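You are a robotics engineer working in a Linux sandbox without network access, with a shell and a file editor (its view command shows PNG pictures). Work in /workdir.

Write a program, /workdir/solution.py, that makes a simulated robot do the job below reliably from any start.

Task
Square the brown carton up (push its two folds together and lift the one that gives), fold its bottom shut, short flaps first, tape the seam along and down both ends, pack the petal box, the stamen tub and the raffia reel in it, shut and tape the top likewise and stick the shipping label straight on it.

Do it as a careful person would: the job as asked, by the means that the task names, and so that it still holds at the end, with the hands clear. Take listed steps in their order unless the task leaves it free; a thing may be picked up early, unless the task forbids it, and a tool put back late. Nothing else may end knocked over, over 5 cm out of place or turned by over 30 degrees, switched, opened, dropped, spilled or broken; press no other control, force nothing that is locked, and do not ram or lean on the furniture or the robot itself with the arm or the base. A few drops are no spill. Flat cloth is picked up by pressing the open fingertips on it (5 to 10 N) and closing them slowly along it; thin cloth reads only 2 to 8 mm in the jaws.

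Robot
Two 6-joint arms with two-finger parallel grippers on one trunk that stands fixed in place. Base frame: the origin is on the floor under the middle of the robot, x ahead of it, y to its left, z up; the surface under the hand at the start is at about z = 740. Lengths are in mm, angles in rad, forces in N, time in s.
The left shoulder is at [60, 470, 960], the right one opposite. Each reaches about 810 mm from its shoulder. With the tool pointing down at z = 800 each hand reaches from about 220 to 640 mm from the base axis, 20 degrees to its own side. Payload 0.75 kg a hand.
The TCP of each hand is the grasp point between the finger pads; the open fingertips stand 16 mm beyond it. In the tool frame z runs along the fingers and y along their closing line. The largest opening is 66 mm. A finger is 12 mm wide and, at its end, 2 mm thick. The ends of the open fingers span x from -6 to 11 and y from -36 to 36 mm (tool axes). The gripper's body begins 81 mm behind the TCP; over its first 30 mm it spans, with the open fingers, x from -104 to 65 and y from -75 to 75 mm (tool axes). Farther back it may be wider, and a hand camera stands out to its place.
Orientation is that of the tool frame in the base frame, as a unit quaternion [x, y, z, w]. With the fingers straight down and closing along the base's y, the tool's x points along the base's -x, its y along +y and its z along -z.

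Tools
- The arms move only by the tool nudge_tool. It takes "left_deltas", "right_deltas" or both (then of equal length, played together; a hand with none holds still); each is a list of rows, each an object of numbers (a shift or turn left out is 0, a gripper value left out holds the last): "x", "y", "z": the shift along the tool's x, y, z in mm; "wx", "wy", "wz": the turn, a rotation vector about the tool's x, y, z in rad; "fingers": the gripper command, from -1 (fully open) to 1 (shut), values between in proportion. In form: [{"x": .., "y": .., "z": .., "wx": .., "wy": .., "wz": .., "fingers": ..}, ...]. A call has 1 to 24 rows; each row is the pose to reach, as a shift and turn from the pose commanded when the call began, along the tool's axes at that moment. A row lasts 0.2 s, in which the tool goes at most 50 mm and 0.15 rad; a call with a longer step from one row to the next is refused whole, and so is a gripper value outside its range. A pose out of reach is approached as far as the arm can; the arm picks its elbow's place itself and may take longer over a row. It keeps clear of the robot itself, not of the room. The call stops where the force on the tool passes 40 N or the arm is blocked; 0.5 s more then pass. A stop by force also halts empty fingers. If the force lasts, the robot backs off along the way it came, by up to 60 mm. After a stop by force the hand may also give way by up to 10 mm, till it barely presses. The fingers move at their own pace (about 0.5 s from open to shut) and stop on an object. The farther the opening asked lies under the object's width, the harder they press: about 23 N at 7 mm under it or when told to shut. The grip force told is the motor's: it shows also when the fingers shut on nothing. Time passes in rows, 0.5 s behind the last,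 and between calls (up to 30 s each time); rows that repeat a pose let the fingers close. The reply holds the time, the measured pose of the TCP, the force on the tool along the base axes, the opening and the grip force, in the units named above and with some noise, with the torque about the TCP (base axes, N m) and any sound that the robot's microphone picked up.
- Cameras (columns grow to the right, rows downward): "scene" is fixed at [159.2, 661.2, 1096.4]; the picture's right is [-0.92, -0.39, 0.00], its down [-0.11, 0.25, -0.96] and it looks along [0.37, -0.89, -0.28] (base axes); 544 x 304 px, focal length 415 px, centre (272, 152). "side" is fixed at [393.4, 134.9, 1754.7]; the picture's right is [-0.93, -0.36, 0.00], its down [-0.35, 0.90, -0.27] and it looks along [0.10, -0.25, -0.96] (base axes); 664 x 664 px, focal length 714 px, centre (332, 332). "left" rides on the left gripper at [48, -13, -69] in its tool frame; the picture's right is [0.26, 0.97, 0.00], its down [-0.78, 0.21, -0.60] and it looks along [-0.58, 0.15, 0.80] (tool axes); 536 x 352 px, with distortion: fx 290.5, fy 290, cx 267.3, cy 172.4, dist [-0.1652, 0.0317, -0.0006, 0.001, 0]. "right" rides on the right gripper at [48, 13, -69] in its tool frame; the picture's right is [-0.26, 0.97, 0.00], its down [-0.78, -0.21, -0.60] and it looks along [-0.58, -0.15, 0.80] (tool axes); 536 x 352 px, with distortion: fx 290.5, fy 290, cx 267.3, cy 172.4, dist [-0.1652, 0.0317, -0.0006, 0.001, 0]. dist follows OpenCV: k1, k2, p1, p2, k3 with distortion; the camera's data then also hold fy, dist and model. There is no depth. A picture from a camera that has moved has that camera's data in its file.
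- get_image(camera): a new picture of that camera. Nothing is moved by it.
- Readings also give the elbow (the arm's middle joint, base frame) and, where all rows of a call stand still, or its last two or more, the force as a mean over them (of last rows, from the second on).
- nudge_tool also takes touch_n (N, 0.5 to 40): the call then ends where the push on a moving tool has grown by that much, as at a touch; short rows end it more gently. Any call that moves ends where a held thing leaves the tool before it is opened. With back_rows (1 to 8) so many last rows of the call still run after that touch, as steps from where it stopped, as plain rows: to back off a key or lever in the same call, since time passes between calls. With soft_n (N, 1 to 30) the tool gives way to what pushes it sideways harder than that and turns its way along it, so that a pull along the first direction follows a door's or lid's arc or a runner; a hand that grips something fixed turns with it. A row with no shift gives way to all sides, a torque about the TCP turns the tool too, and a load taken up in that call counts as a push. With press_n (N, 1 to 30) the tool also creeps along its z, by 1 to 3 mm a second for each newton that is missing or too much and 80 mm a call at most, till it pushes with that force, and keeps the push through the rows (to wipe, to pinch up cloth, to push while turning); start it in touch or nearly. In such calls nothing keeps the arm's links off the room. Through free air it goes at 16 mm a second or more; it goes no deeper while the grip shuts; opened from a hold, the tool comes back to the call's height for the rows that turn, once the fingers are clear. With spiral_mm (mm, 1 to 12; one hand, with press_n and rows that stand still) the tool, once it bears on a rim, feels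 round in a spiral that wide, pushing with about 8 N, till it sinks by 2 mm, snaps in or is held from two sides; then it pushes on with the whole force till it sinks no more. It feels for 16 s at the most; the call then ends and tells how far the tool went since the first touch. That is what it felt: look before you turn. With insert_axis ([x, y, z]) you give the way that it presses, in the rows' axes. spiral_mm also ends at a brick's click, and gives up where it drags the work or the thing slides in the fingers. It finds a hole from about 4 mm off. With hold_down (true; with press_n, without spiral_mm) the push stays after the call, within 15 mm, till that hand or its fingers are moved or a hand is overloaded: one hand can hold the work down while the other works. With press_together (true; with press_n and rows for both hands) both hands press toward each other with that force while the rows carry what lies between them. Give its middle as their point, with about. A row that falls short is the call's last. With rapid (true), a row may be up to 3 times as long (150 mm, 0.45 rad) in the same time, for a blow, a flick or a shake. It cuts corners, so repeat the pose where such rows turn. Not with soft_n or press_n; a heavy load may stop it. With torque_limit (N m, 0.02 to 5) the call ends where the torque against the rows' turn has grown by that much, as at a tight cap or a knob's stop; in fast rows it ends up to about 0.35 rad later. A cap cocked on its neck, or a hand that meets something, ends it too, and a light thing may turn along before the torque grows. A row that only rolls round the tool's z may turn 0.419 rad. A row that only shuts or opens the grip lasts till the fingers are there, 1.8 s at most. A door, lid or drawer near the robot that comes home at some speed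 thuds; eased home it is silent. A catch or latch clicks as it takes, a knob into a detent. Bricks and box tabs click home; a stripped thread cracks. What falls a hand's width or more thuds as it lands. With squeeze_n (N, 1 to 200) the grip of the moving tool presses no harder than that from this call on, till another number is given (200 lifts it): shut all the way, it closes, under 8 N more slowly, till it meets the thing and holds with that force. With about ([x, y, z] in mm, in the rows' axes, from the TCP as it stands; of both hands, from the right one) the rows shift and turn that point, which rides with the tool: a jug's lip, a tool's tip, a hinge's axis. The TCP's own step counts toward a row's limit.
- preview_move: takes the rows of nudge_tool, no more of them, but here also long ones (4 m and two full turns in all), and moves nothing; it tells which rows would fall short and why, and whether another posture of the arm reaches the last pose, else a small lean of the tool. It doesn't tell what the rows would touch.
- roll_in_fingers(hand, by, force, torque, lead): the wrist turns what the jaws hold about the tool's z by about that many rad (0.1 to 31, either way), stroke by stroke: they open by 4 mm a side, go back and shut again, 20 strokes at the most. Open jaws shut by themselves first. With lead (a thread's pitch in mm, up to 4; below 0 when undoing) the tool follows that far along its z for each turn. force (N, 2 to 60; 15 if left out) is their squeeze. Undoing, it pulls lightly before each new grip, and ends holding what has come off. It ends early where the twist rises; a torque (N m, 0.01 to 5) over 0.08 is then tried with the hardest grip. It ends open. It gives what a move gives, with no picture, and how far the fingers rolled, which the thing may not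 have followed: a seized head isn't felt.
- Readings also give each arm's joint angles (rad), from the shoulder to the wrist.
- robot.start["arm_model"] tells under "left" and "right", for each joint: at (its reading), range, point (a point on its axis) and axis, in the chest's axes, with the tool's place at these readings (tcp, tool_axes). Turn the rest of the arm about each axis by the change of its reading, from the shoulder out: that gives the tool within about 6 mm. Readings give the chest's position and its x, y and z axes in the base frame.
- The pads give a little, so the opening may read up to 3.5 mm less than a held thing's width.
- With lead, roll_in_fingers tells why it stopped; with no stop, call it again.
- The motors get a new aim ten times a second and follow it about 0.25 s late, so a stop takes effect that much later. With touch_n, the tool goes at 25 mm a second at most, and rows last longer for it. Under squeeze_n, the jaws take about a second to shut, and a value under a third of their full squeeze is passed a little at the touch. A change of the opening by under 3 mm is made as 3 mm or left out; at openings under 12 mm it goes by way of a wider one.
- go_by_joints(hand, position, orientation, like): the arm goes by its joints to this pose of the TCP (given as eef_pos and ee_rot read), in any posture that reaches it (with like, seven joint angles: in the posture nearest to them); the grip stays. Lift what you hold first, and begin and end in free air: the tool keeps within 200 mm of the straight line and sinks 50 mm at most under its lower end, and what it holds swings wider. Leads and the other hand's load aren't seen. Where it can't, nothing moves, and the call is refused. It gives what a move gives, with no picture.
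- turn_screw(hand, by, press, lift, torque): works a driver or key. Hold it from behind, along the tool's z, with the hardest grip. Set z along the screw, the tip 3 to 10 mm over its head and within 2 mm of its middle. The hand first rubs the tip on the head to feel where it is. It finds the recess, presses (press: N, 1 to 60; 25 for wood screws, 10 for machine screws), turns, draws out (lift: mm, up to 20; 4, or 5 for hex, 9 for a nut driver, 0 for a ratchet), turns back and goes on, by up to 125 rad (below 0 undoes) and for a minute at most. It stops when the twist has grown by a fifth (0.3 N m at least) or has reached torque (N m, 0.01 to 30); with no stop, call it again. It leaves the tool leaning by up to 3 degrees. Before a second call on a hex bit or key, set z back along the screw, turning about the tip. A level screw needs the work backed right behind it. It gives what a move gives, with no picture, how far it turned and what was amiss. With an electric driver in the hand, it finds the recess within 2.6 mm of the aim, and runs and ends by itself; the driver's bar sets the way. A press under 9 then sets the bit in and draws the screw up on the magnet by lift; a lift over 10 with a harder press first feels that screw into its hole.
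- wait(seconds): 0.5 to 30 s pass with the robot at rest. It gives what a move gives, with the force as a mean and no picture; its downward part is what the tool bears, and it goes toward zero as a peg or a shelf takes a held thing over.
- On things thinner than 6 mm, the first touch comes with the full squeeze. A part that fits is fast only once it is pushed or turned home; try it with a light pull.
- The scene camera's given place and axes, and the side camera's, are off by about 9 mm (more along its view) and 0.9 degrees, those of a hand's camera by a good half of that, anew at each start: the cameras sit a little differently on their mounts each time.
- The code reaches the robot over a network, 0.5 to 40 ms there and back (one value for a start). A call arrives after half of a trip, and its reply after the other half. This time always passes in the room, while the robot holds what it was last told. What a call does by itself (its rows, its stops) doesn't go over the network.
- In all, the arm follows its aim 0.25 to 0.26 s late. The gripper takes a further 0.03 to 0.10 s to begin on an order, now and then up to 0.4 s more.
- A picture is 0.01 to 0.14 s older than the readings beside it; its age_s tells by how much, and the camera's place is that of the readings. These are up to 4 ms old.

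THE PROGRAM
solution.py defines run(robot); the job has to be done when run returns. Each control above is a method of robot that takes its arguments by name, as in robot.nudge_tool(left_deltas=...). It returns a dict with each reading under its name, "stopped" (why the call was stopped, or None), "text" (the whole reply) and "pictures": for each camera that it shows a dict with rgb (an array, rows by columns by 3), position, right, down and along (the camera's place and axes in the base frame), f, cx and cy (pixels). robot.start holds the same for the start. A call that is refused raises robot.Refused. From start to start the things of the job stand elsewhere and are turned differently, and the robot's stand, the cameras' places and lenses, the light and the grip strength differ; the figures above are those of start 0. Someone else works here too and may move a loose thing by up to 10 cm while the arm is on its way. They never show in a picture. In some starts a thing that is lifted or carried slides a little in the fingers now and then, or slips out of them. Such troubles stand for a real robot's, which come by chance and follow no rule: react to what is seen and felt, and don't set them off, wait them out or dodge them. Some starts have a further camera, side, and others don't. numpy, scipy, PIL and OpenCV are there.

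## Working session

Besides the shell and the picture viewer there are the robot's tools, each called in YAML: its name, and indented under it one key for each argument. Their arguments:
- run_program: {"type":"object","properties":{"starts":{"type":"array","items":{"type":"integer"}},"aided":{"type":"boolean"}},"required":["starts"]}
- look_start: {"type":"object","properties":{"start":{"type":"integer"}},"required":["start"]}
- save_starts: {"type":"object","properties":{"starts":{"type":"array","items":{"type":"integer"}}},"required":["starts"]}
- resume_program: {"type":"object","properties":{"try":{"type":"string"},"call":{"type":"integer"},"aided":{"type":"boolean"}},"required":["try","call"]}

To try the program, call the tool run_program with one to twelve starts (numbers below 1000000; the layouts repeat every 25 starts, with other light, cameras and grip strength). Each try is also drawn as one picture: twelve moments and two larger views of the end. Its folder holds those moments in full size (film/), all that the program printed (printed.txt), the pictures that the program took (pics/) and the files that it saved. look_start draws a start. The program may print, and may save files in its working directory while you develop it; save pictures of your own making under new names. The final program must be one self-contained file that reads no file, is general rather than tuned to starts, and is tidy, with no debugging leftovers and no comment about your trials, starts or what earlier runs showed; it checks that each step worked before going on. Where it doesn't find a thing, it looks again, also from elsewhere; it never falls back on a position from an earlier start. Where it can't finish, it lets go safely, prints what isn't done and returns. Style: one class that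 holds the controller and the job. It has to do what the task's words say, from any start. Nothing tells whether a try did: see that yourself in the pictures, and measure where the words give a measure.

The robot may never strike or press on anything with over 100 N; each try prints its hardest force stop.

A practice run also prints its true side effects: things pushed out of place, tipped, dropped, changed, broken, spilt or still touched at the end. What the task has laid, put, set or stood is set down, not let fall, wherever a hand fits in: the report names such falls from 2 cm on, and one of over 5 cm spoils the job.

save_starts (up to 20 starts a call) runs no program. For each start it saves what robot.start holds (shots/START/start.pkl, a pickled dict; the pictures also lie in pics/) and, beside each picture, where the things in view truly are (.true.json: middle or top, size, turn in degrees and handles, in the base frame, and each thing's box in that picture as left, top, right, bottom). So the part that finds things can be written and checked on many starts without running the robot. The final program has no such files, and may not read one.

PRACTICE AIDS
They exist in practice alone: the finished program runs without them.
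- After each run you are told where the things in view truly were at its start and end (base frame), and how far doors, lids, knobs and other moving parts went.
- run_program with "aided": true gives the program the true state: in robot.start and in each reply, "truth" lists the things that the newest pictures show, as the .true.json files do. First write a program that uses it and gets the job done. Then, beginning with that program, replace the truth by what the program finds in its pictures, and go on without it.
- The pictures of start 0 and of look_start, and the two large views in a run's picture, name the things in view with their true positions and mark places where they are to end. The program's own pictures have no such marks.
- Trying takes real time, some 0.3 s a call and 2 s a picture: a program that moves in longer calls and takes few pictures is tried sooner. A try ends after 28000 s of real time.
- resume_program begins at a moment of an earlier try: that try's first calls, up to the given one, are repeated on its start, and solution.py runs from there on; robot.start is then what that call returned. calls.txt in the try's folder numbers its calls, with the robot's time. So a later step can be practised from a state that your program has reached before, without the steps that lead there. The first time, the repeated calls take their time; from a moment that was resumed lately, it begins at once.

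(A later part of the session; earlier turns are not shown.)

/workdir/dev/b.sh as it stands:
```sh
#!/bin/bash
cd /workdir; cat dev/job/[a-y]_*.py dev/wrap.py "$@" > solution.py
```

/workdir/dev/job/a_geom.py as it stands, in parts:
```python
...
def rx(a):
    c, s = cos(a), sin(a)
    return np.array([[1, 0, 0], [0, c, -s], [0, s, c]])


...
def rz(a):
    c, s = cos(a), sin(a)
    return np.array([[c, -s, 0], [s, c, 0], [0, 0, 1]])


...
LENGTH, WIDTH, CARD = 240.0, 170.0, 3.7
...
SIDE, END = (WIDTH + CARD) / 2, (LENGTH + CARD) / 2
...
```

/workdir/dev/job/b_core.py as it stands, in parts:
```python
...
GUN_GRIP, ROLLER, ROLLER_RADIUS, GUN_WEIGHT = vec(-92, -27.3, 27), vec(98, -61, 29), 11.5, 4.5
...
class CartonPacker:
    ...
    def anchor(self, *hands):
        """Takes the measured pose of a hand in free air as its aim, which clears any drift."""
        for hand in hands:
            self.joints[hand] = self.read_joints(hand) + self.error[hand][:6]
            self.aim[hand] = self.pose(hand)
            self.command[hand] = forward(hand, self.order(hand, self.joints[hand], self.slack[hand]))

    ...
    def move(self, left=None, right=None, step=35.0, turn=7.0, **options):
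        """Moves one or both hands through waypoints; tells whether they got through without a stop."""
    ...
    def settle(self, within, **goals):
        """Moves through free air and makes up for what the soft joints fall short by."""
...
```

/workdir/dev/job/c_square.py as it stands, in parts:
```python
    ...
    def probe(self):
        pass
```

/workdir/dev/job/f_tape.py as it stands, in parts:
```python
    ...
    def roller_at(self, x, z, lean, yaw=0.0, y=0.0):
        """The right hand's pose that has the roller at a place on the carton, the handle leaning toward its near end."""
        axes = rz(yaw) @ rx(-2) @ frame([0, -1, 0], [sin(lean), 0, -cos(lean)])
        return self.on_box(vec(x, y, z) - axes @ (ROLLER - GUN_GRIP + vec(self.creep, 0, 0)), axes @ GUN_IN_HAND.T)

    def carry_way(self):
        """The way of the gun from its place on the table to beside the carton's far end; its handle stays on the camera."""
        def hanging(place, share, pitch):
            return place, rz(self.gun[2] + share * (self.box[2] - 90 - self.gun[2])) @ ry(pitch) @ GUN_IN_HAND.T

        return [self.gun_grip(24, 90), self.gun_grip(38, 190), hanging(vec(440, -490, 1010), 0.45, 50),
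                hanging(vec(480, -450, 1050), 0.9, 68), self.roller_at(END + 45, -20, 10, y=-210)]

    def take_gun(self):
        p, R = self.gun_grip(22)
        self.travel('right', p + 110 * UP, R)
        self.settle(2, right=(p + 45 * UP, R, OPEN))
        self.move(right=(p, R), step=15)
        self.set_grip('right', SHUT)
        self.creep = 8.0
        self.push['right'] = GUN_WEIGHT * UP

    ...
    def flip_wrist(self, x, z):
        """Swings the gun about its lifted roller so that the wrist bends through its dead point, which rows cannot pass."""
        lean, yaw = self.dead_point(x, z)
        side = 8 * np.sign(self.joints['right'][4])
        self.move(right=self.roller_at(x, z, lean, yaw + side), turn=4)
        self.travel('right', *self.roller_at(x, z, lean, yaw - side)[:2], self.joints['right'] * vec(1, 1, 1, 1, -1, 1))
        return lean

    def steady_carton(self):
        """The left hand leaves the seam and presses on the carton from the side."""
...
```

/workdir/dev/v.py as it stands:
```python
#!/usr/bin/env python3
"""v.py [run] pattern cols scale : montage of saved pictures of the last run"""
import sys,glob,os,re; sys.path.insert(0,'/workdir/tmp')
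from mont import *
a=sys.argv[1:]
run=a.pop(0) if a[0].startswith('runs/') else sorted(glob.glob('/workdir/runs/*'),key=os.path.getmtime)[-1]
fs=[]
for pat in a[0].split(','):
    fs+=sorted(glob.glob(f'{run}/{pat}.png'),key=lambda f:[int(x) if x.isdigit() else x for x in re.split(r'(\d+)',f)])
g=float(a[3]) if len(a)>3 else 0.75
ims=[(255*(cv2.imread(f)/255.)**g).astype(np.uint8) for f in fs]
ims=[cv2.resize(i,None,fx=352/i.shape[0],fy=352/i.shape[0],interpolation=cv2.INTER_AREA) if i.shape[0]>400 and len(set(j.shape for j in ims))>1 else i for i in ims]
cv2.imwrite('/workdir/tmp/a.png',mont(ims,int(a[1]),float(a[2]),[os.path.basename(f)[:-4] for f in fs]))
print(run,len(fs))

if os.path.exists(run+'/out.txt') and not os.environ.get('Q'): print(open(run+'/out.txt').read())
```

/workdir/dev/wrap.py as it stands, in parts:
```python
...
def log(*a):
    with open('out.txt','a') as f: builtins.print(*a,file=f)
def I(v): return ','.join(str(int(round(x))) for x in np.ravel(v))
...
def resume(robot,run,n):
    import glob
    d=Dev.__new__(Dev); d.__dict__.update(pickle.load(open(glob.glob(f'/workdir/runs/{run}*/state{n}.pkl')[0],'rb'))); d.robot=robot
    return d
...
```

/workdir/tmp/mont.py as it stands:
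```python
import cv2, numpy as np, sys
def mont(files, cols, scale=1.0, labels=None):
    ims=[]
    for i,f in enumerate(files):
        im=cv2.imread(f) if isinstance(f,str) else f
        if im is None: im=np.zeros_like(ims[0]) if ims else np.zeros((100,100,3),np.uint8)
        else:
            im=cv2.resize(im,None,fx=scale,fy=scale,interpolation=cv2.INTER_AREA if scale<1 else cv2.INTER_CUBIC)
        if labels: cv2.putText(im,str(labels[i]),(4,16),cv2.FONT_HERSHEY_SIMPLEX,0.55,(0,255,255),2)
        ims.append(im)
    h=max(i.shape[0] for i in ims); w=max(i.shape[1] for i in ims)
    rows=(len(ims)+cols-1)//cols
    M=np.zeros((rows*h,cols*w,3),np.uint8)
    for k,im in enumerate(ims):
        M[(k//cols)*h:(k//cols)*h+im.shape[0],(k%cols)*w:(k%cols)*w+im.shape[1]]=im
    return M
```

```bash
cd /workdir; python3 dev/v.py 'p*,pics/4*_right' 6 0.7 | sed 's/l p=.*r p=/r p=/'
```

```text
/workdir/runs/075_start9 29
[316] r p=572,-185,1074 e=0,0,0 F=-8,-2,-7 w=21.8 t=315 gun h=13,6,10 tw=-0 pv=2 roller=156,-2,-58  -1 ? ? 0 (448,-68,876 163 90)
cmd 120,-58,3
[318] r p=564,-185,1073 e=4,-3,0 F=4,1,-4 w=21.8 t=316 gun h=13,5,10 tw=1 pv=2 roller=138,-6,-59  -1 ? ? 0 (448,-68,876 163 90)
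cmd 97,-58,-3
[320] r p=561,-189,1069 e=3,-7,0 F=-4,-2,-6 w=23.5 t=317 gun h=15,0,10 tw=8 pv=3 roller=137,-6,-64  -0 ? ? 0 (448,-68,876 163 90)
  TEXT 321 ['heard: rip']
cmd 97,-25,-3
[322] r p=559,-181,1102 e=0,1,0 F=-7,-5,-9 w=24.1 t=318 gun h=16,1,10 tw=11 pv=1 roller=138,-4,-32  -0 ? ? 0 (448,-68,876 163 90)
cmd 100,-2,-2
[324] r p=559,-180,1123 e=1,1,-3 F=1,-2,-10 w=24.1 t=320 gun h=16,1,11 tw=11 pv=2 roller=138,-3,-11  -0 ? ? 0 (448,-68,876 163 90)
cmd 100,6,0
[326] r p=553,-178,1129 e=2,1,-7 F=16,3,-1 w=24.1 t=320 gun h=15,0,10 tw=10 pv=2 roller=137,-4,-5  -0 ? ? 0 (448,-68,876 163 90)
  TEXT 327 ['heard: rip']
cmd 75,6,8
[328] r p=497,-157,1144 e=-3,5,6 F=8,3,3 w=23.5 t=323 gun h=14,1,10 tw=9 pv=-0 roller=103,-6,13  0 ? ? 0 (449,-67,876 163 90)
cmd 50,4,15
[330] r p=449,-141,1142 e=-3,6,7 F=9,4,2 w=23.2 t=325 gun h=15,2,10 tw=8 pv=-0 roller=71,-4,13  0 ? ? 0 (449,-67,876 163 90)
  TEXT 331 ['heard: snap']
cmd 5,3,18
[332] r p=397,-123,1140 e=-3,7,7 F=8,4,2 w=22.9 t=327 gun h=15,2,9 tw=7 pv=-1 roller=24,-6,13  0 ? ? 0 (449,-67,876 163 90)
  TEXT 338 ['heard: rip']
[339] r p=396,-124,1142 e=-4,6,8 F=4,3,0 w=22.9 t=336 gun h=16,2,9 tw=6 pv=-1 roller=20,-5,13  0 ? ? 0 (449,-67,876 163 90)
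cmd 40,8,18
[341] r p=430,-135,1146 e=-2,6,8 F=-6,-4,-5 w=21.8 t=337 gun h=16,5,10 tw=1 pv=-1 roller=35,-7,13  0 ? ? 0 (449,-67,876 163 90)
cmd 40,27,18
[343] r p=431,-137,1161 e=-2,4,4 F=-6,-3,-9 w=21.8 t=338 gun h=16,5,10 tw=0 pv=-1 roller=34,-10,28  0 ? ? 0 (449,-67,876 163 90)
[346] r p=316,-114,1094 e=0,1,-1 F=-3,-6,-6 w=21.8 t=342 gun h=16,5,9 tw=-1 pv=-1 roller=39,-11,20  0 ? ? 0 (449,-67,876 163 90)
  TEXT 347 ['heard: snap']
cmd 65,27,56
[348] r p=343,-114,1093 e=0,0,-1 F=-4,-5,-4 w=21.8 t=344 gun h=16,5,9 tw=-1 pv=-1 roller=63,-14,19  0 ? ? 0 (449,-67,876 163 90)
cmd 65,-1,56
[350] r p=346,-115,1075 e=4,-1,8 F=0,-1,5 w=21.8 t=345 gun h=16,3,9 tw=1 pv=-1 roller=80,-13,15  0 ? ? 0 (449,-67,876 163 90)
  TEXT 351 ['heard: rip, rip, rip']
cmd -40,-1,56
[352] r p=244,-81,1072 e=1,1,5 F=0,-7,-1 w=21.8 t=349 gun h=17,3,10 tw=2 pv=-0 roller=-25,-7,14  0 ? ? 0 (449,-67,876 163 90)
  TEXT 353 ['heard: rip, rip']
cmd -145,-1,56
[354] r p=143,-49,1068 e=-1,1,0 F=2,-6,-4 w=21.8 t=352 gun h=17,3,10 tw=-0 pv=0 roller=-145,-9,-5  0 ? ? 0 (449,-67,876 163 90)
cmd -170,-1,56
[356] r p=120,-42,1068 e=0,0,1 F=3,-7,-5 w=21.8 t=353 gun h=17,4,10 tw=-0 pv=1 roller=-168,-7,-5  0 ? ? 0 (449,-67,876 163 90)
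cmd -170,-10,56
[358] r p=119,-42,1059 e=0,0,1 F=-2,0,-1 w=21.8 t=354 gun h=17,4,10 tw=-0 pv=0 roller=-169,-10,-13  0 ? ? 0 (449,-67,876 163 90)
cmd -115,-8,56
[360] r p=170,-57,1058 e=-2,1,-2 F=-5,9,-5 w=22.6 t=356 gun h=18,8,10 tw=-7 pv=-1 roller=-135,-13,-33  0 ? ? 0 (449,-67,876 163 90)
cmd -115,-35,56
[362] r p=172,-58,1034 e=0,0,1 F=-5,2,0 w=23.2 t=358 gun h=20,8,10 tw=-9 pv=-1 roller=-134,-13,-60  0 ? ? 0 (449,-67,876 163 90)
cmd -115,-58,56
[364] r p=174,-60,1012 e=2,-1,2 F=-3,3,0 w=23.5 t=359 gun h=19,8,10 tw=-10 pv=-0 roller=-135,-13,-84  0 ? ? 0 (449,-67,876 163 90)
  TEXT 365 ['heard: snap']
cmd -170,-58,56
[366] r p=124,-44,1008 e=5,-3,-2 F=3,-6,-4 w=23.5 t=361 gun h=19,9,10 tw=-10 pv=-0 roller=-180,-16,-82  0 ? ? 0 (449,-67,876 163 90)
cmd -180,50,56
[368] r p=108,-37,1114 e=-2,2,-4 F=2,1,-9 w=23.5 t=363 gun h=20,8,11 tw=-9 pv=-1 roller=-197,-15,23  0 ? ? 0 (449,-67,876 163 90)
[374] r p=502,-512,859 e=-1,-2,2 F=2,1,-2 w=23.2 t=375 gun h=19,9,3 tw=-9 pv=-1 roller=386,-297,-143  0 ? ? 0 (449,-67,876 163 90)
[376] r p=501,-513,769 e=-1,-3,0 F=1,-1,1 w=22.3 t=377 gun h=15,5,-9 tw=-4 pv=-23 roller=391,-277,-151  0 ? ? 0 (449,-67,876 163 90)
[379] r p=503,-511,889 e=1,-1,2 F=0,0,-5 w 88 B 90 90 90 90 T 0 ? ? 0 (449,-67,876 163 90)
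[380] r p=503,-511,889 e=1,-1,2 F=0,0,-5 w 88 B 90 90 90 90 T 0 ? ? 0 (449,-67,876 163 90)
```

View /workdir/tmp/a.png

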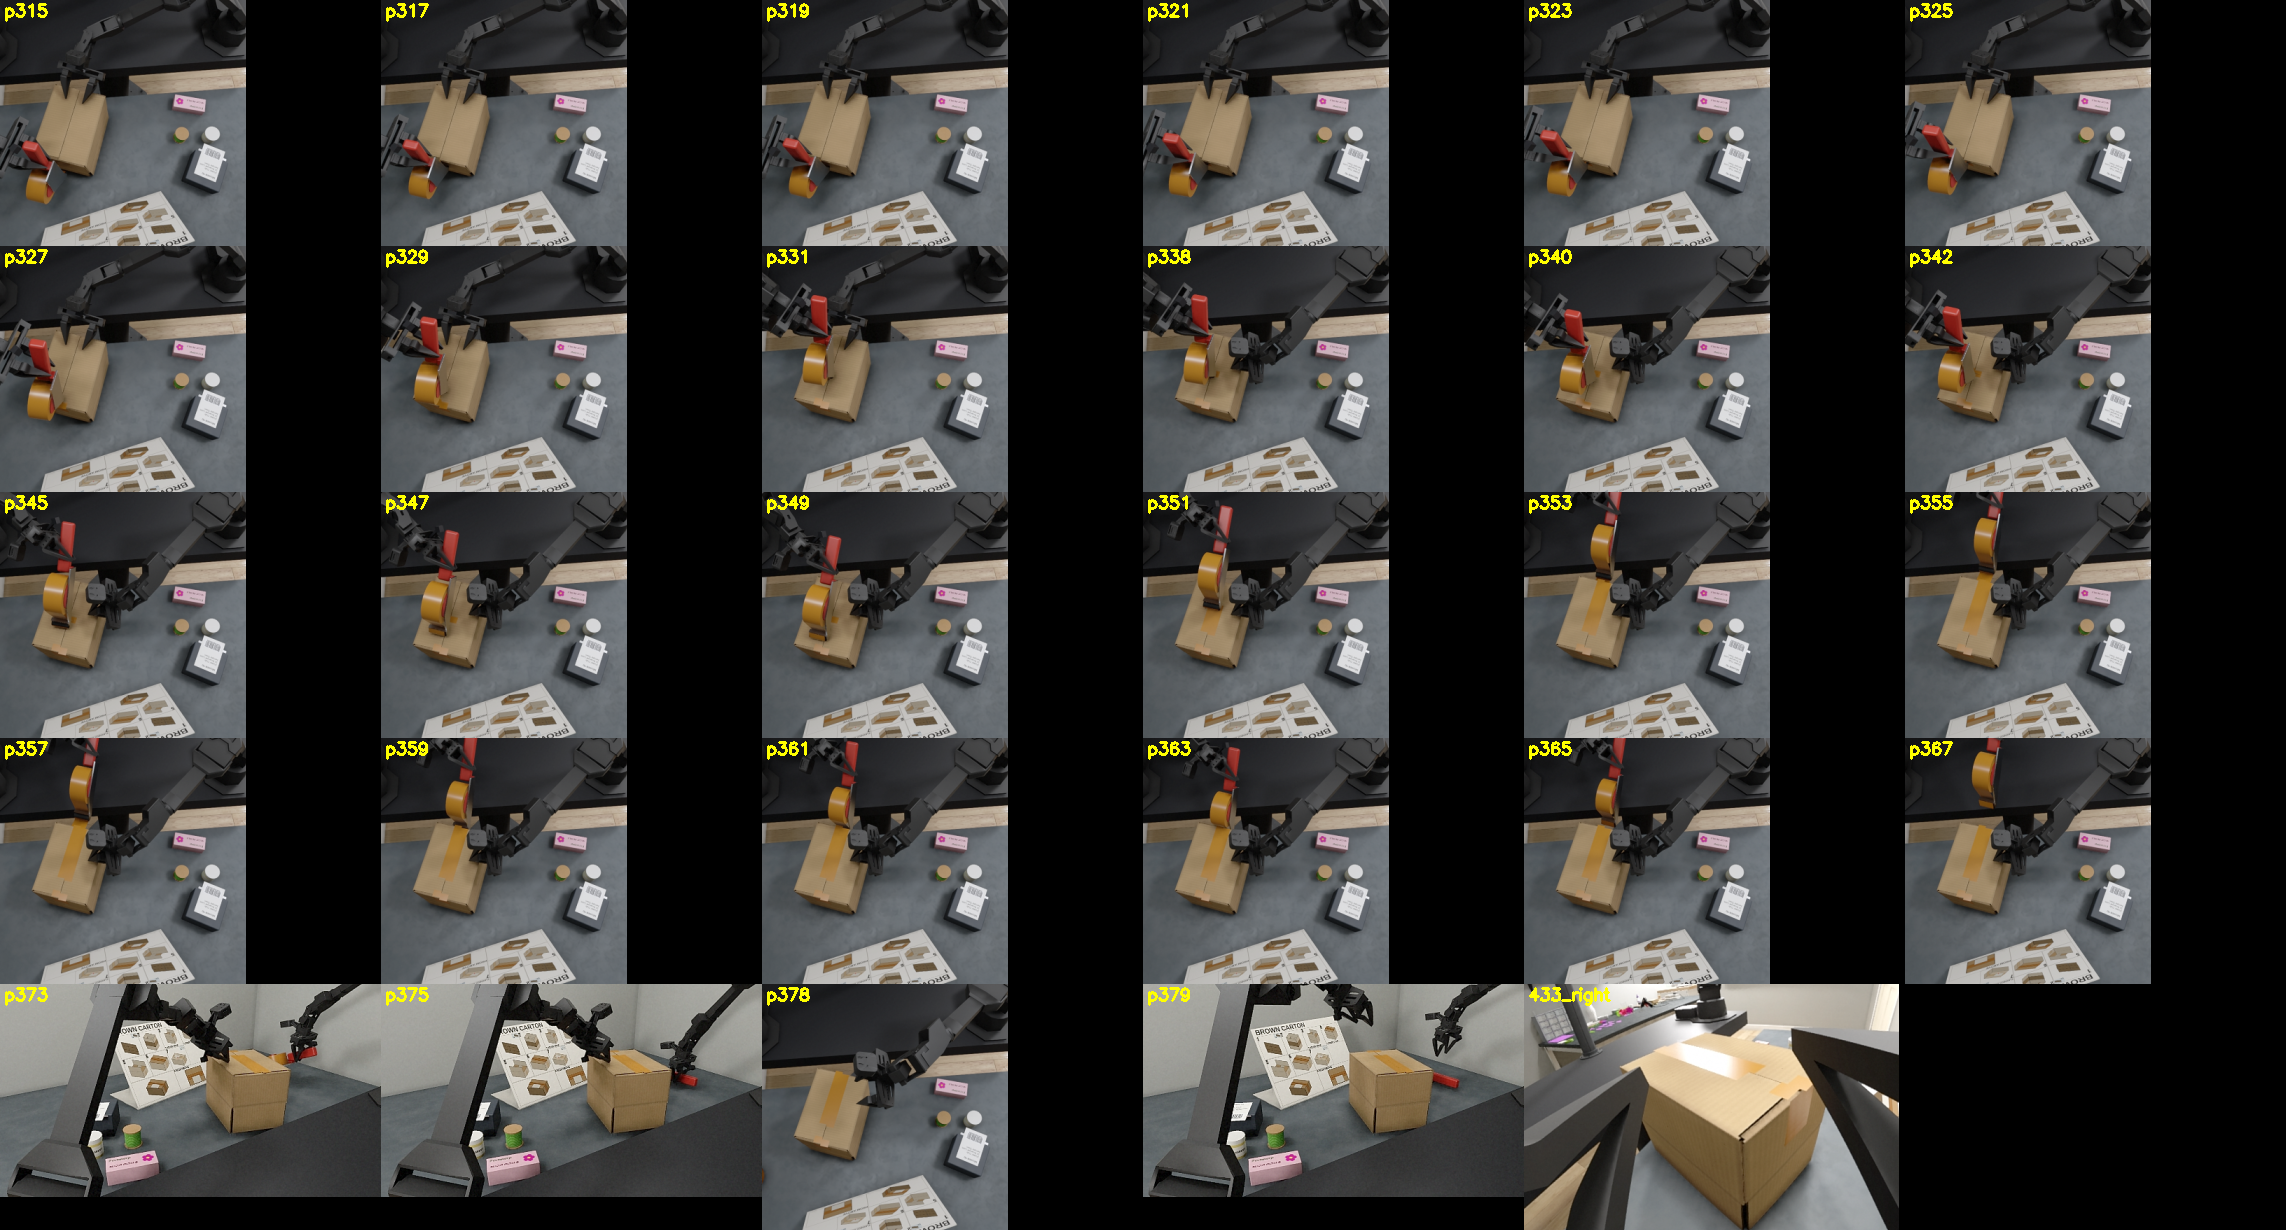

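```bash
cd /workdir; ls runs | sed -n '40,50p'; for r in 045 046 047; do echo == $r; ls runs/${r}*/ | tr '\n' ' ' | cut -c1-400; echo; cut -c1-170 runs/${r}*/out.txt | head -40; done; ls -t dev/e*.py | head -8
```

```text
041_start9
042_start9
043_start9
044_start9
045_start9
046_start9
047_start9
048_start22
048_start47
048_start9
049_start22
== 045
a0.pkl a0.png a1.pkl a1.png a2.pkl a2.png a3.pkl a3.png a4.pkl a4.png a5.pkl a5.png c0.pkl c0.png c1.pkl c1.png c2.pkl c2.png c3.pkl c3.png c4.pkl c4.png c5.pkl c5.png calls.txt film film.png out.txt pics printed.txt solution.py state235.pkl state236.pkl state237.pkl state238.pkl state239.pkl state241.pkl state242.pkl state243.pkl state244.pkl state245.pkl state246.pkl state247.pkl state248.pkl st

[236] r p=422,-240,1182 e=1,3,1 F=0,0,-9 w=22.0 g=24
   gun: handle in tool 17,4,-24 v -76,12,57 angle 53 roller 422,-249,972 
    wall 90 bot FBLR 88 90 90 90 top -3 4 0 1 ('316,-120,876', -85.0, 90)
[239] l p=376,-24,952 e=-1,-1,13 F=2,-6,14
[241] r p=406,-107,1176 e=-4,5,1 F=-4,-9,-10 w=22.0 g=24
   gun: handle in tool 15,1,-19 v -76,14,56 angle 54 roller 412,-166,970 
    wall 90 bot FBLR 87 90 90 90 top -2 3 0 1 ('314,-120,876', -85.0, 90)
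  TEXT 244 ['heard: snap, rip']
[244] r p=406,-109,1149 e=-5,3,3 F=4,9,7 w=22.0 g=24
   gun: handle in tool 14,1,-18 v -76,14,55 angle 54 roller 409,-173,942 
    wall 90 bot FBLR 90 90 90 90 top -2 3 0 1 ('314,-120,876', -85.0, 90)
  TEXT 247 ['heard: rip']
[247] r p=405,-72,1148 e=-2,0,3 F=-3,-10,-2 w=22.0 g=24
   gun: handle in tool 15,2,-18 v -76,14,56 angle 54 roller 411,-137,942 
    wall 90 bot FBLR 90 90 90 90 top -2 2 0 1 ('314,-120,876', -85.0, 90)
[250] l p=374,8,975 e=0,0,-5 F=4,-7,-1
   gun: handle in tool 15,1,-18 v -76,14,55 angle 54 roller 411,-136,942 
    wall 90 bot FBLR 90 90 90 90 top -1 2 0 1 ('314,-120,876', -85.0, 90)
[253] r p=403,-72,1177 e=-4,0,2 F=-3,-11,-11 w=21.8 g=24
   gun: handle in tool 16,1,-18 v -76,14,55 angle 54 roller 409,-132,971 
    wall 90 bot FBLR 90 90 90 90 top -1 2 0 1 ('313,-120,876', -85.0, 90)
== 046
a0.pkl a0.png a1.pkl a1.png a2.pkl a2.png c0.pkl c0.png c1.pkl c1.png c2.pkl c2.png calls.txt film film.png out.txt pics printed.txt solution.py state250.pkl state251.pkl state252.pkl state253.pkl state254.pkl state255.pkl state256.pkl state257.pkl state258.pkl state259.pkl state260.pkl state261.pkl 

[251] r p=412,-158,1146 e=0,2,-3 F=4,8,-1 w=22.0 g=24
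[252] r p=417,-211,1130 e=0,2,-3 F=3,7,-3 w=22.0 g=24
[253] r p=422,-260,1102 e=1,0,-2 F=5,5,-2 w=22.0 g=24
   gun: handle in tool 30,9,-32 v -74,11,59 angle 51 roller 416,-146,944 
[256] r p=422,-263,1100 e=0,1,-2 F=7,4,-2 w=22.0 g=24
   gun: handle in tool 33,9,-32 v -74,10,59 angle 52 roller 416,-137,954 
  TEXT 259 ['right hand out of reach, approached as far as the arm can: row 8 (row 8: joint 6 at its end (1 is at the shoulder); short by 9.0 mm and 0.035 rad)']
[259] r p=422,-281,1074 e=0,0,0 F=4,5,-3 w=22.0 g=24
   gun: handle in tool 40,10,-35 v -72,12,62 angle 49 roller 426,-135,962 
== 047
a0.pkl a0.png a1.pkl a1.png a2.pkl a2.png a3.pkl a3.png a4.pkl a4.png a5.pkl a5.png c0.pkl c0.png c1.pkl c1.png c2.pkl c2.png c3.pkl c3.png c4.pkl c4.png c5.pkl c5.png calls.txt film film.png out.txt pics printed.txt solution.py state262.pkl state263.pkl state264.pkl state265.pkl state266.pkl state267.pkl state268.pkl state269.pkl state270.pkl state271.pkl state272.pkl state273.pkl state274.pkl st

[262] r p=420,-258,1075 e=-2,-2,1 F=-7,-3,-6 w=22.0 g=24
   gun: handle in tool 37,9,-34 v -71,11,61 angle 50 roller 421,-114,955 
[265] r p=419,-247,1100 e=-3,0,1 F=2,0,-10 w=22.0 g=24
   gun: handle in tool 36,8,-33 v -72,11,60 angle 50 roller 417,-101,979 
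  TEXT 268 ['heard: snap']
[268] r p=418,-245,1129 e=-4,1,0 F=2,1,-10 w=22.0 g=24
   gun: handle in tool 35,7,-33 v -73,10,60 angle 51 roller 414,-98,1008 
[271] r p=418,-244,1158 e=-4,2,-1 F=1,1,-9 w=22.0 g=24
   gun: handle in tool 34,7,-33 v -73,10,60 angle 51 roller 413,-96,1037 
[274] r p=416,-243,1201 e=-6,3,2 F=-2,-1,-9 w=22.0 g=24
   gun: handle in tool 32,5,-33 v -74,11,58 angle 52 roller 407,-93,1081 
[277] r p=416,-241,1245 e=-6,5,1 F=-5,-4,-10 w=22.0 g=24
   gun: handle in tool 31,3,-32 v -75,11,58 angle 52 roller 403,-88,1125 
dev/e32.py
dev/e31.py
dev/e30.py
dev/e29.py
dev/e28.py
dev/e27.py
dev/e26.py
dev/e25.py
```

```bash
cd /workdir; tail -22 dev/e30.py; cut -c1-170 runs/044*/out.txt | grep -v wall | head -50; tail -22 dev/e29.py; python3 - <<'E'
import cv2,numpy as np
r='runs/075_start9/'
a=cv2.resize(cv2.imread(r+'pics/433_right.png'),None,fx=1.6,fy=1.6)
b=cv2.resize(cv2.imread(r+'p351.png')[100:452,0:300],None,fx=1.6,fy=1.6)
c=cv2.resize(cv2.imread(r+'p347.png')[100:452,0:300],None,fx=1.6,fy=1.6)
cv2.imwrite('tmp/a.png',np.hstack([a,b,c]))
E
```

```text
def run(robot):
    d=Dev(robot); rng=np.random.default_rng(1)
    d.sync('right',[300,-500,1050],DOWN)
    t=d.truth['petal box']; a=(t['yaw']+45+90)%180-90-45; R=tool(a,0); g=A([*t['centre'][:2],768.])
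    d.sync('left',g+[0,0,130],R); d.anchor('left'); d.look('left'); g[:2]=d.truth['petal box']['centre'][:2]
    d.move(left=[(g+[0,0,60],R,-1),(g,R)],step=15); d.move(left=[(None,None,1)]*3); D=[]
    def rec():
        d.look('left'); D.append(dict(q=joints(d.r,'left'),t=dict(d.truth['petal box']),slack=d.slack['left'].copy(),w=d.r['left_gripper_width']))
    d.move(left=(g+[0,0,20],R)); rec(); d.move(left=(g+[0,0,220],R)); rec()
    while len(D)<50:
        p=rng.uniform([280,-100,930],[520,330,1080]); R=tool(rng.uniform(-110,20),rng.uniform(0,70),rng.uniform(-150,150))
        q=ik('left',p,R,[0,0,1,0,1,0])
        if q is None or not((q>LO+0.15).all() and (q<HI-0.15).all()) or q[2]<0.4 or abs(q[3])>1.9 or q[4]<0.1: continue
        W=d.via('left',p,R,q)
        if min(w[0][2] for w in W)<915 or max(w[0][0] for w in W)>540: continue
        d.move(left=W,show=False); rec()
    pickle.dump(D,open('D.pkl','wb'))
   gun: handle in tool 28,-3,-26 v -77,21,52 angle 56 roller 676,-524,947 
[219] r p=431,-382,1116 e=1,-2,-4 F=0,0,-9 w=21.8 g=24
   gun: handle in tool 27,1,-27 v -76,11,57 angle 53 roller 283,-310,1001 
[220] r p=431,-379,1121 e=2,-2,-5 F=7,1,-2 w=21.8 g=24
[221] r p=419,-262,1079 e=0,-1,-5 F=-3,-6,-6 w=21.8 g=24
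   gun: handle in tool 16,9,-24 v -77,10,53 angle 55 roller 411,-274,869 
[225] r p=424,-243,1092 e=2,-5,0 F=-3,-9,-8 w=21.8 g=24
   gun: handle in tool 15,9,-24 v -77,11,54 angle 55 roller 415,-264,881 
  TEXT 227 ['heard: rip']
[227] r p=422,-231,1091 e=1,-2,-1 F=-4,-10,-6 w=22.3 g=24
   gun: handle in tool 15,6,-23 v -77,15,54 angle 55 roller 414,-253,880 
  TEXT 231 ['heard: rip']
[231] r p=422,-230,1136 e=1,-1,-1 F=0,-3,-8 w=22.6 g=24
   gun: handle in tool 15,4,-24 v -75,16,55 angle 54 roller 418,-249,925 
  TEXT 235 ['heard: rip']
[235] r p=420,-192,1144 e=2,-4,-4 F=0,-12,-8 w=24.9 g=24
   gun: handle in tool 14,0,-22 v -74,27,53 angle 54 roller 413,-213,930 
  TEXT 239 ['heard: rip']
[239] r p=414,-182,1168 e=-4,6,-9 F=-4,-7,-8 w=21.8 g=24
   gun: handle in tool 16,6,-23 v -78,10,53 angle 56 roller 402,-194,957 
def run(robot):
    d=resume(robot,'046_start9',261)
    def L(n): d.look('scene',f'a{n}'); d.look('side',f'c{n}'); gunpose(d)
    p,R=d.aim['right']; d.push['right']=A([0,2,4.])
    for k,v in enumerate(([0,25,0],[0,35,25],[0,35,55],[0,35,85],[0,35,125],[0,35,170])):
        d.move(right=(p+v,R),step=6); L(k)
```

View /workdir/tmp/a.png

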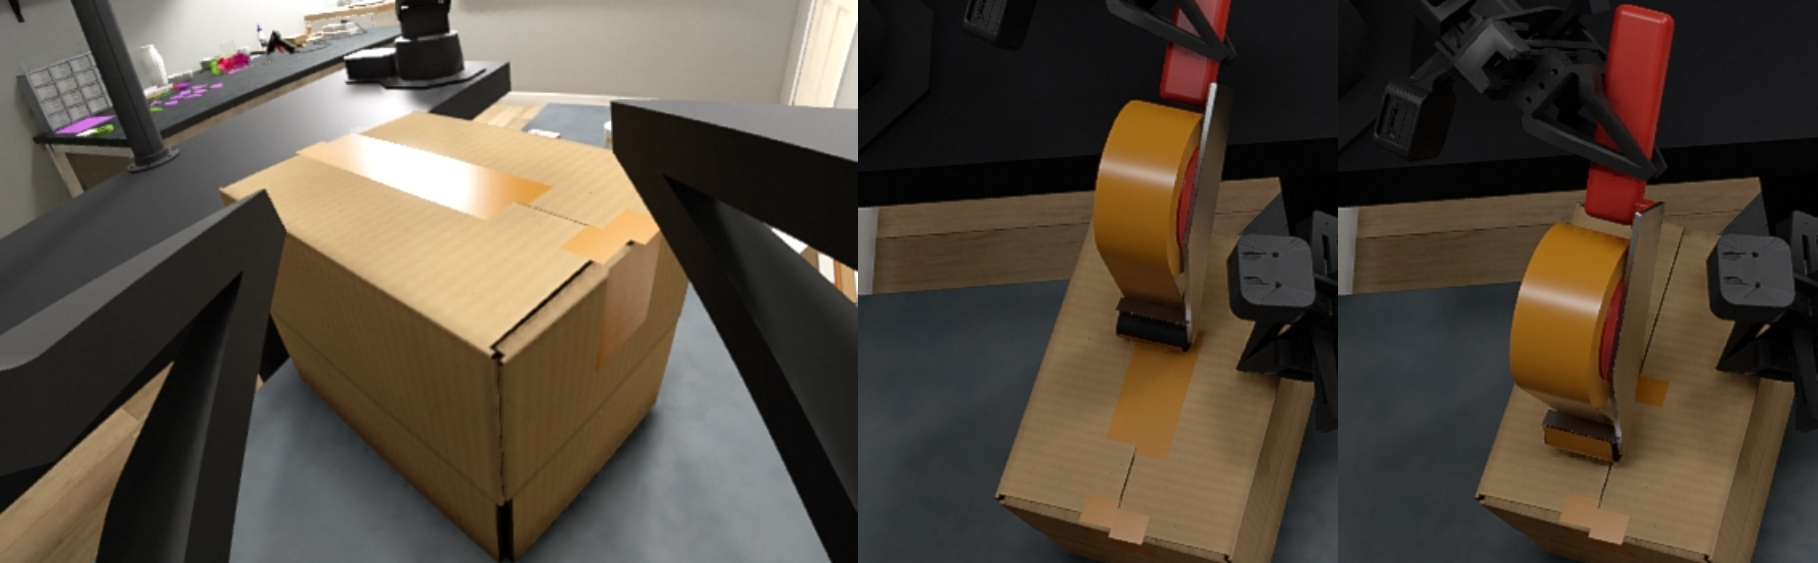

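```bash
cd /workdir; python3 - <<'E'
import cv2,numpy as np,glob
r='runs/075_start9/'
def crop(f,x,y,w=110,z=4): return cv2.resize(cv2.imread(f)[y:y+w,x:x+w],None,fx=z,fy=z,interpolation=cv2.INTER_CUBIC)
a=np.hstack([crop(r+'p315.png',80,420),crop(r+'p345.png',120,300),crop(r+'p351.png',140,250),crop(r+'p365.png',180,160)])
b=np.hstack([crop('runs/073_start9/pics/349_right.png',230,210),crop('runs/073_start9/pics/346_right.png',220,150),crop(r+'p367.png',190,110),crop(r+'p357.png',180,160)])
cv2.imwrite('tmp/a.png',(255*(np.vstack([a,b])/255.)**0.6).astype(np.uint8))
E
```

```text
(no output)
```

View /workdir/tmp/a.png

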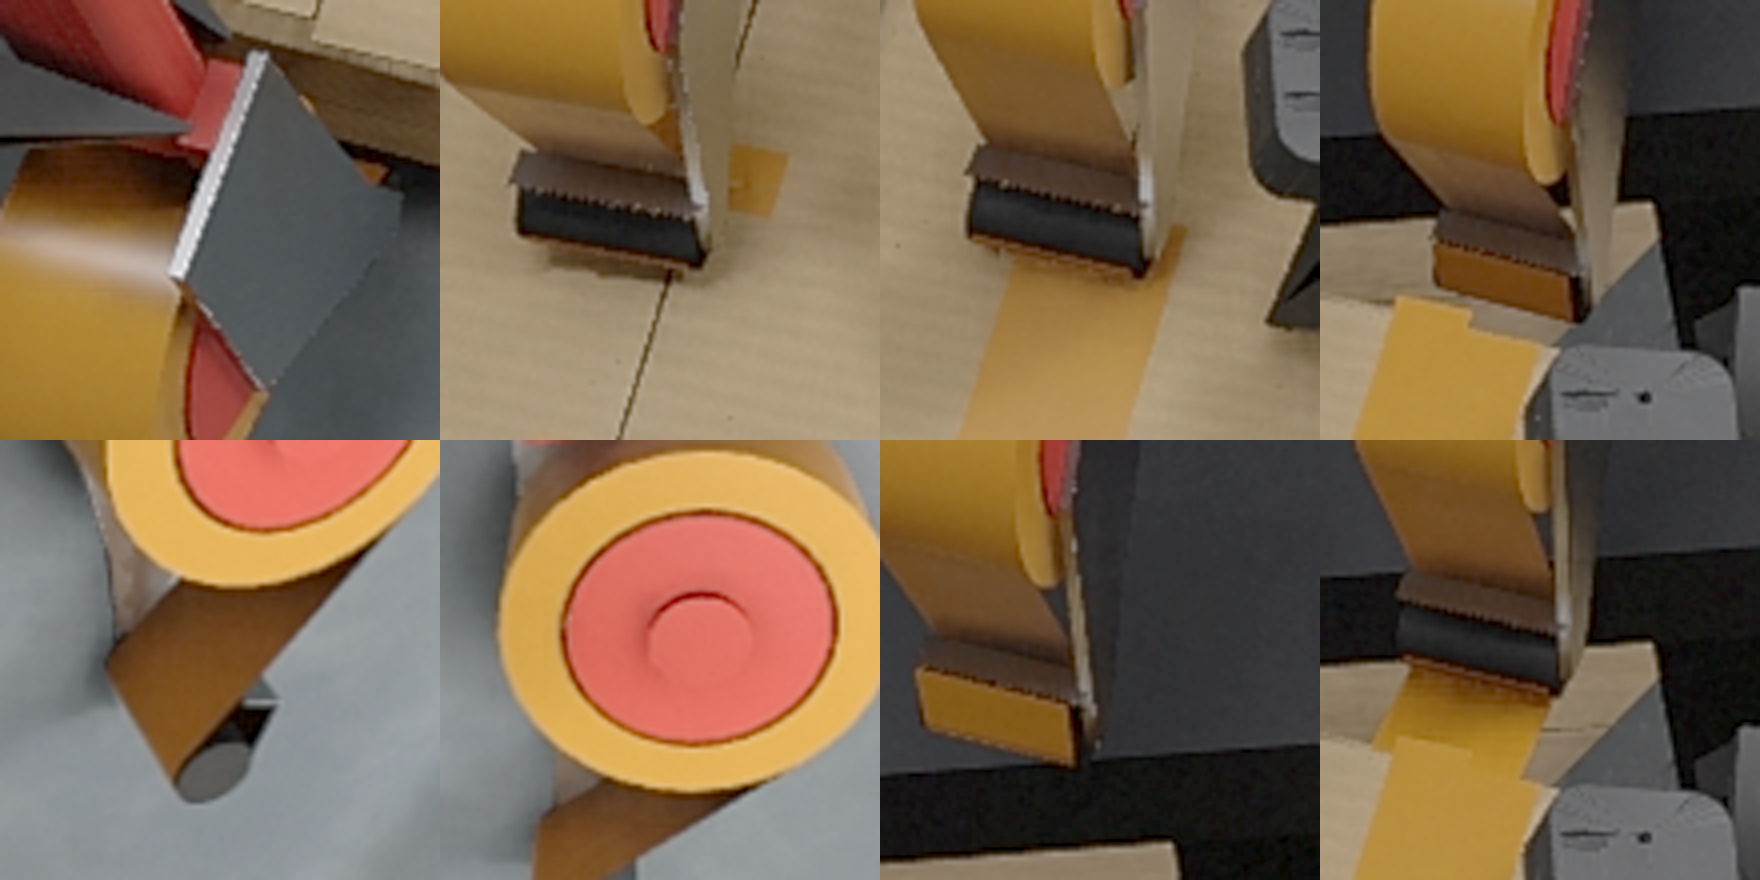

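```bash
cd /workdir; python3 - <<'E'
import re
f='dev/job/f_tape.py'; s=open(f).read()
s=s.replace("rz(yaw) @ rx(-2) @ frame","rz(yaw) @ rx(self.cant) @ frame").replace("        self.creep = 8.0\n","        self.creep, self.cant = 12.0, 0.0\n")
open(f,'w').write(s)
E
cat > dev/f5.py <<'E'
def main(robot):
    d=resume(robot,'073_start9',311)
    wall, top, down = END + CARD / 2 + ROLLER_RADIUS, CARD / 2 + ROLLER_RADIUS, -58
    d.creep=12; d.cant=-2
    at=d.roller_at
    def go(*a,anchor=False,step=8):
        d.move(right=at(*a),step=step,turn=4); log('cmd',I(a)); d.gprobe()
        if anchor: d.anchor('right')
    d.move(right=d.carry_way() + [at(wall + 25, down, 10, y=-100)], step=30); d.cant=3
    d.settle(2, right=at(wall + 18, down, 9,-3))
    go(wall-30,down,-1,-3,anchor=True)
    go(wall-30,-25,-1,-3,anchor=True)
    go(wall-30,-2,-1,-3,anchor=True)
    go(wall-30,top-7,0,-2)
    go(wall-60,top-7,8)
    go(50,top-9,15)
    go(20,top-10,18)
    d.steady_carton(); d.gprobe()
    x=40
    go(x,top+14,18)
    lean=d.flip_wrist(x,top+14)
    go(x+15,top+14,lean); go(x+15,top-8,lean); go(-wall,top-8,56)
    go(-wall-10,0,58,4,anchor=True)
    go(-wall+15,8,60,4,anchor=True); go(-wall+15,-25,60,4,anchor=True)
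    for lean in (70,80,90):
        go(-wall-6,-5,lean,4); go(-wall+10,-5,lean,4); go(-wall+10,-25,lean,4)
    d.probe(cam='scene')
E
dev/b.sh dev/f5.py; python3 dev/mock.py 073_start9 311
```

```text
mock ok
```

resume_program:
  try: "073_start9"
  call: 311
  aided: true

```text
start 9: the program ran to its end; ended at 359 s after 59 calls; force stops 0; side effects: carton front bottom is still touched; tape gun is still touched; picture: runs/076_start9/film.png
truly, at the start (base frame, mm): brown carton middle [433.0, -36.0, 742.0], turned -104.0 degrees; petal box middle [319.0, 286.0, 760.0], turned -106.0 degrees; brown carton inside top [390.0, -25.0, 828.0], turned -104.0 degrees; stamen tub middle [453.0, 343.0, 769.0], turned -90.0 degrees; raffia reel middle [442.0, 235.0, 765.0], turned -84.0 degrees; shipping label middle [560.0, 308.0, 815.0], turned -118.0 degrees; brown carton left bottom flap middle [354.0, 19.0, 749.0], turned to 0.0 degrees (shut 90.0, open 0.0); brown carton front bottom flap middle [342.0, -14.0, 742.0], turned to 0.0 degrees (shut 90.0, open 0.0); brown carton left wall middle [441.0, -2.0, 749.0], turned to 2.0 degrees (shut 90.0, open 0.0); brown carton back bottom flap middle [302.0, -179.0, 752.0], turned to 0.0 degrees (shut 90.0, open 0.0); brown carton back wall middle [393.0, -201.0, 752.0], turned to 178.0 degrees (shut 90.0, open 0.0); brown carton left top flap middle [529.0, -23.0, 749.0], turned to 0.0 degrees (shut 90.0, open 0.0); brown carton front top flap middle [524.0, -58.0, 742.0], turned to 0.0 degrees (shut 90.0, open 0.0); brown carton back top flap middle [484.0, -223.0, 752.0], turned to 0.0 degrees (shut 90.0, open 0.0); label feeder middle [583.0, 296.0, 777.0], turned -118.0 degrees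; carton leaflet middle [776.0, -47.0, 873.0], turned -77.0 degrees
truly, at the end (base frame, mm): brown carton middle [449.0, -66.0, 876.0], turned 163.0 degrees; petal box middle [319.0, 286.0, 760.0], turned -106.0 degrees; brown carton inside top [423.0, -149.0, 921.0], turned 163.0 degrees; stamen tub middle [453.0, 343.0, 769.0], turned -90.0 degrees; raffia reel middle [442.0, 235.0, 765.0], turned -84.0 degrees; shipping label middle [560.0, 308.0, 815.0], turned -118.0 degrees; brown carton front bottom flap middle [436.0, -107.0, 927.0], turned to 90.0 degrees (shut 90.0, open 0.0); red tape gun middle [176.0, -98.0, 985.0], turned -15.0 degrees; brown carton right bottom flap middle [344.0, -126.0, 923.0], turned to 89.7 degrees (shut 90.0, open 0.0); brown carton back bottom flap middle [404.0, -189.0, 929.0], turned to 86.9 degrees (shut 90.0, open 0.0); brown carton left bottom flap middle [495.0, -170.0, 923.0], turned to 89.7 degrees (shut 90.0, open 0.0); brown carton right wall middle [304.0, -112.0, 876.0], turned to 87.8 degrees (shut 90.0, open 0.0); brown carton front top flap middle [449.0, -67.0, 783.0], turned to 0.8 degrees (shut 90.0, open 0.0); brown carton left wall middle [536.0, -184.0, 876.0], turned to 87.8 degrees (shut 90.0, open 0.0); brown carton back wall middle [391.0, -230.0, 876.0], turned to 92.2 degrees (shut 90.0, open 0.0); brown carton right top flap middle [304.0, -112.0, 786.0], turned to 0.4 degrees (shut 90.0, open 0.0)
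truly, parts that move: brown carton left bottom flap turns from 90 (shut) to 0 (open) degrees: 0 at the start, 0 to 90 on the way, 89.7 at the end; brown carton front bottom flap turns from 90 (shut) to 0 (open) degrees: 0 at the start, 0 to 90.3 on the way, 90 at the end; brown carton left wall turns from 90 (shut) to 0 (open) degrees: 2 at the start, 2 to 87.8 on the way, 87.8 at the end; brown carton back bottom flap turns from 90 (shut) to 0 (open) degrees: 0 at the start, 0 to 90.3 on the way, 86.9 at the end; brown carton back wall turns from 90 (shut) to 0 (open) degrees: 178 at the start, 92.2 to 178 on the way, 92.2 at the end; brown carton left top flap turns from 90 (shut) to 0 (open) degrees: 0 at the start, 0 to 0 on the way, 0 at the end; brown carton front top flap turns from 90 (shut) to 0 (open) degrees: 0 at the start, -0.7 to 0.8 on the way, 0.8 at the end; brown carton back top flap turns from 90 (shut) to 0 (open) degrees: 0 at the start, 0 to 0 on the way, 0 at the end
```

```bash
cd /workdir; python3 dev/v.py 'p35*,p36*' 4 0.8 | sed 's/l p=.*r p=/r p=/; s/ [-0-9?]* ? ? .*(/ (/'
```

```text
/workdir/runs/076_start9 11
cmd 105,-58,-1,-3
[316] r p=558,-205,1073 e=5,-5,3 F=-5,-2,-6 w=22.3 t=315 gun h=14,4,10 tw=3 pv=2 roller=136,-7,-59  (448,-68,876 163 90)
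cmd 105,-25,-1,-3
[318] r p=555,-200,1098 e=2,0,-6 F=3,-1,-10 w=23.2 t=316 gun h=14,2,11 tw=8 pv=2 roller=137,-4,-36  (448,-68,876 163 90)
cmd 105,-2,-1,-3
[320] r p=555,-200,1123 e=3,0,-3 F=5,0,-8 w=23.5 t=317 gun h=15,1,11 tw=8 pv=2 roller=137,-3,-11  (448,-68,876 163 90)
cmd 105,6,0,-2
[322] r p=548,-195,1140 e=-2,3,4 F=3,-1,-7 w=23.5 t=318 gun h=15,1,12 tw=9 pv=2 roller=133,1,6  (448,-68,876 163 90)
  TEXT 323 ['heard: rip']
cmd 75,6,8
[324] r p=491,-175,1147 e=-4,5,9 F=10,3,0 w=21.8 t=320 gun h=14,6,10 tw=-0 pv=0 roller=65,-1,13  (448,-67,876 163 90)
cmd 50,4,15
[326] r p=442,-159,1147 e=-5,5,12 F=9,4,2 w=21.8 t=323 gun h=15,6,10 tw=-0 pv=1 roller=41,1,14  (448,-67,876 163 90)
cmd 20,3,18
[328] r p=404,-145,1146 e=-5,6,13 F=6,4,2 w=21.8 t=324 gun h=15,5,10 tw=-0 pv=0 roller=10,0,13  (448,-67,876 163 90)
  TEXT 329 ['heard: snap, rip']
[334] r p=402,-146,1146 e=-7,6,13 F=5,3,0 w=21.8 t=332 gun h=14,6,10 tw=-1 pv=0 roller=8,0,14  (448,-67,876 163 90)
cmd 40,27,18
[336] r p=423,-154,1166 e=-5,4,9 F=-7,-4,-9 w=21.8 t=334 gun h=14,5,10 tw=-0 pv=1 roller=29,-2,34  (448,-67,876 163 90)
cmd 55,27,51
[340] r p=343,-128,1112 e=0,-1,4 F=-5,-5,-1 w=21.8 t=339 gun h=15,4,9 tw=-1 pv=-0 roller=56,-9,28  (449,-67,876 163 90)
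  TEXT 341 ['heard: snap, rip']
cmd 55,5,51
[342] r p=345,-130,1095 e=2,-2,8 F=1,-1,4 w=21.8 t=340 gun h=14,4,9 tw=0 pv=0 roller=66,-10,18  (449,-66,876 163 90)
  TEXT 343 ['heard: rip, rip, rip, rip']
cmd -135,5,56
[345] r p=149,-64,1073 e=0,0,-1 F=2,-6,-5 w=21.8 t=346 gun h=14,4,9 tw=-0 pv=0 roller=-135,-9,1  (449,-66,876 163 90)
cmd -145,0,58,4
[347] r p=134,-69,1062 e=1,0,0 F=-3,8,-5 w=21.8 t=347 gun h=15,4,10 tw=-1 pv=1 roller=-145,-7,-6  (449,-66,876 163 90)
cmd -120,8,60,4
[349] r p=148,-74,1066 e=-4,1,0 F=-4,8,-5 w=22.6 t=349 gun h=15,6,9 tw=-5 pv=-0 roller=-136,-7,-11  (449,-66,876 163 90)
cmd -120,-25,60,4
[351] r p=153,-77,1034 e=1,-1,1 F=-3,2,0 w=23.2 t=350 gun h=17,8,9 tw=-9 pv=-1 roller=-135,-13,-49  (449,-66,876 163 90)
cmd -141,-5,70,4
[353] r p=119,-66,1021 e=6,-3,-2 F=2,-6,-3 w=23.2 t=352 gun h=16,8,9 tw=-9 pv=-1 roller=-148,-17,-36  (449,-66,876 163 90)
  TEXT 354 ['heard: rip']
cmd -125,-5,70,4
[355] r p=132,-70,1022 e=4,-2,-1 F=-6,8,-5 w=23.2 t=353 gun h=16,7,9 tw=-8 pv=-2 roller=-134,-16,-34  (449,-66,876 163 90)
cmd -125,-25,70,4
[357] r p=133,-70,1004 e=5,-2,0 F=-3,2,0 w=23.2 t=354 gun h=16,8,8 tw=-9 pv=-3 roller=-135,-20,-55  (449,-66,876 163 90)
  TEXT 358 ["right hand out of reach, approached as far as the arm can: row 3 (row 3: the arm would meet the robot's body; short by 5.0 mm and 0.017 rad)"]
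[358] r p=120,-67,997 e=0,0,0 F=3,-5,-1 w=23.2 
cmd -141,-5,80,4
[359] r p=120,-67,997 e=0,0,0 F=3,-5,-1 w=23.2 t=355 gun h=16,8,8 tw=-9 pv=-3 roller=-137,-22,-48  (449,-66,876 163 90)
  TEXT 360 ["right hand out of reach, approached as far as the arm can: row 1 (row 1: the arm would meet the robot's body; short by 11.0 mm and 0.052 rad)"]
[360] r p=120,-67,997 e=0,0,0 F=1,-3,-2 w=23.2 
cmd -125,-5,80,4
[361] r p=120,-67,997 e=0,0,0 F=1,-3,-2 w=23.2 t=356 gun h=15,8,8 tw=-9 pv=-2 roller=-137,-19,-45  (449,-66,876 163 90)
  TEXT 362 ["right hand out of reach, approached as far as the arm can: row 1 (row 1: the arm would meet the robot's body; short by 13.0 mm and 0.035 rad)"]
[362] r p=120,-66,998 e=0,0,0 F=1,-4,-1 w=23.2 
cmd -125,-25,80,4
[363] r p=120,-66,998 e=0,0,0 F=1,-4,-1 w=23.2 t=357 gun h=15,7,8 tw=-9 pv=-3 roller=-137,-20,-45  (449,-66,876 163 90)
  TEXT 364 ["right hand out of reach, approached as far as the arm can: row 1 (row 1: the arm would meet the robot's body; short by 13.0 mm and 0.035 rad)"]
[364] r p=120,-66,998 e=0,0,0 F=2,-3,-2 w=23.2 
cmd -141,-5,90,4
[365] r p=120,-66,998 e=0,0,0 F=2,-3,-2 w=23.2 t=358 gun h=15,7,8 tw=-9 pv=-3 roller=-137,-20,-45  (449,-66,876 163 90)
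  TEXT 366 ["right hand out of reach, approached as far as the arm can: row 1 (row 1: the arm would meet the robot's body; short by 13.0 mm and 0.052 rad)"]
[366] r p=120,-66,998 e=0,0,0 F=0,-2,-2 w=23.2 
cmd -125,-5,90,4
[367] r p=120,-66,998 e=0,0,0 F=0,-2,-2 w=23.2 t=358 gun h=15,7,8 tw=-9 pv=-3 roller=-137,-20,-45  (449,-66,876 163 90)
  TEXT 368 ["right hand out of reach, approached as far as the arm can: row 1 (row 1: the arm would meet the robot's body; short by 14.0 mm and 0.035 rad)"]
[368] r p=120,-66,998 e=0,0,0 F=0,-2,-2 w=23.2 
cmd -125,-25,90,4
[369] r p=120,-66,998 e=0,0,0 F=0,-2,-2 w=23.2 t=359 gun h=15,7,8 tw=-9 pv=-3 roller=-137,-20,-45  (449,-66,876 163 90)
[370] r p=120,-66,998 e=0,0,0 F=0,-2,-2 w=23.2 w 88 B 90 87 90 90 T (449,-66,876 163 90)
```

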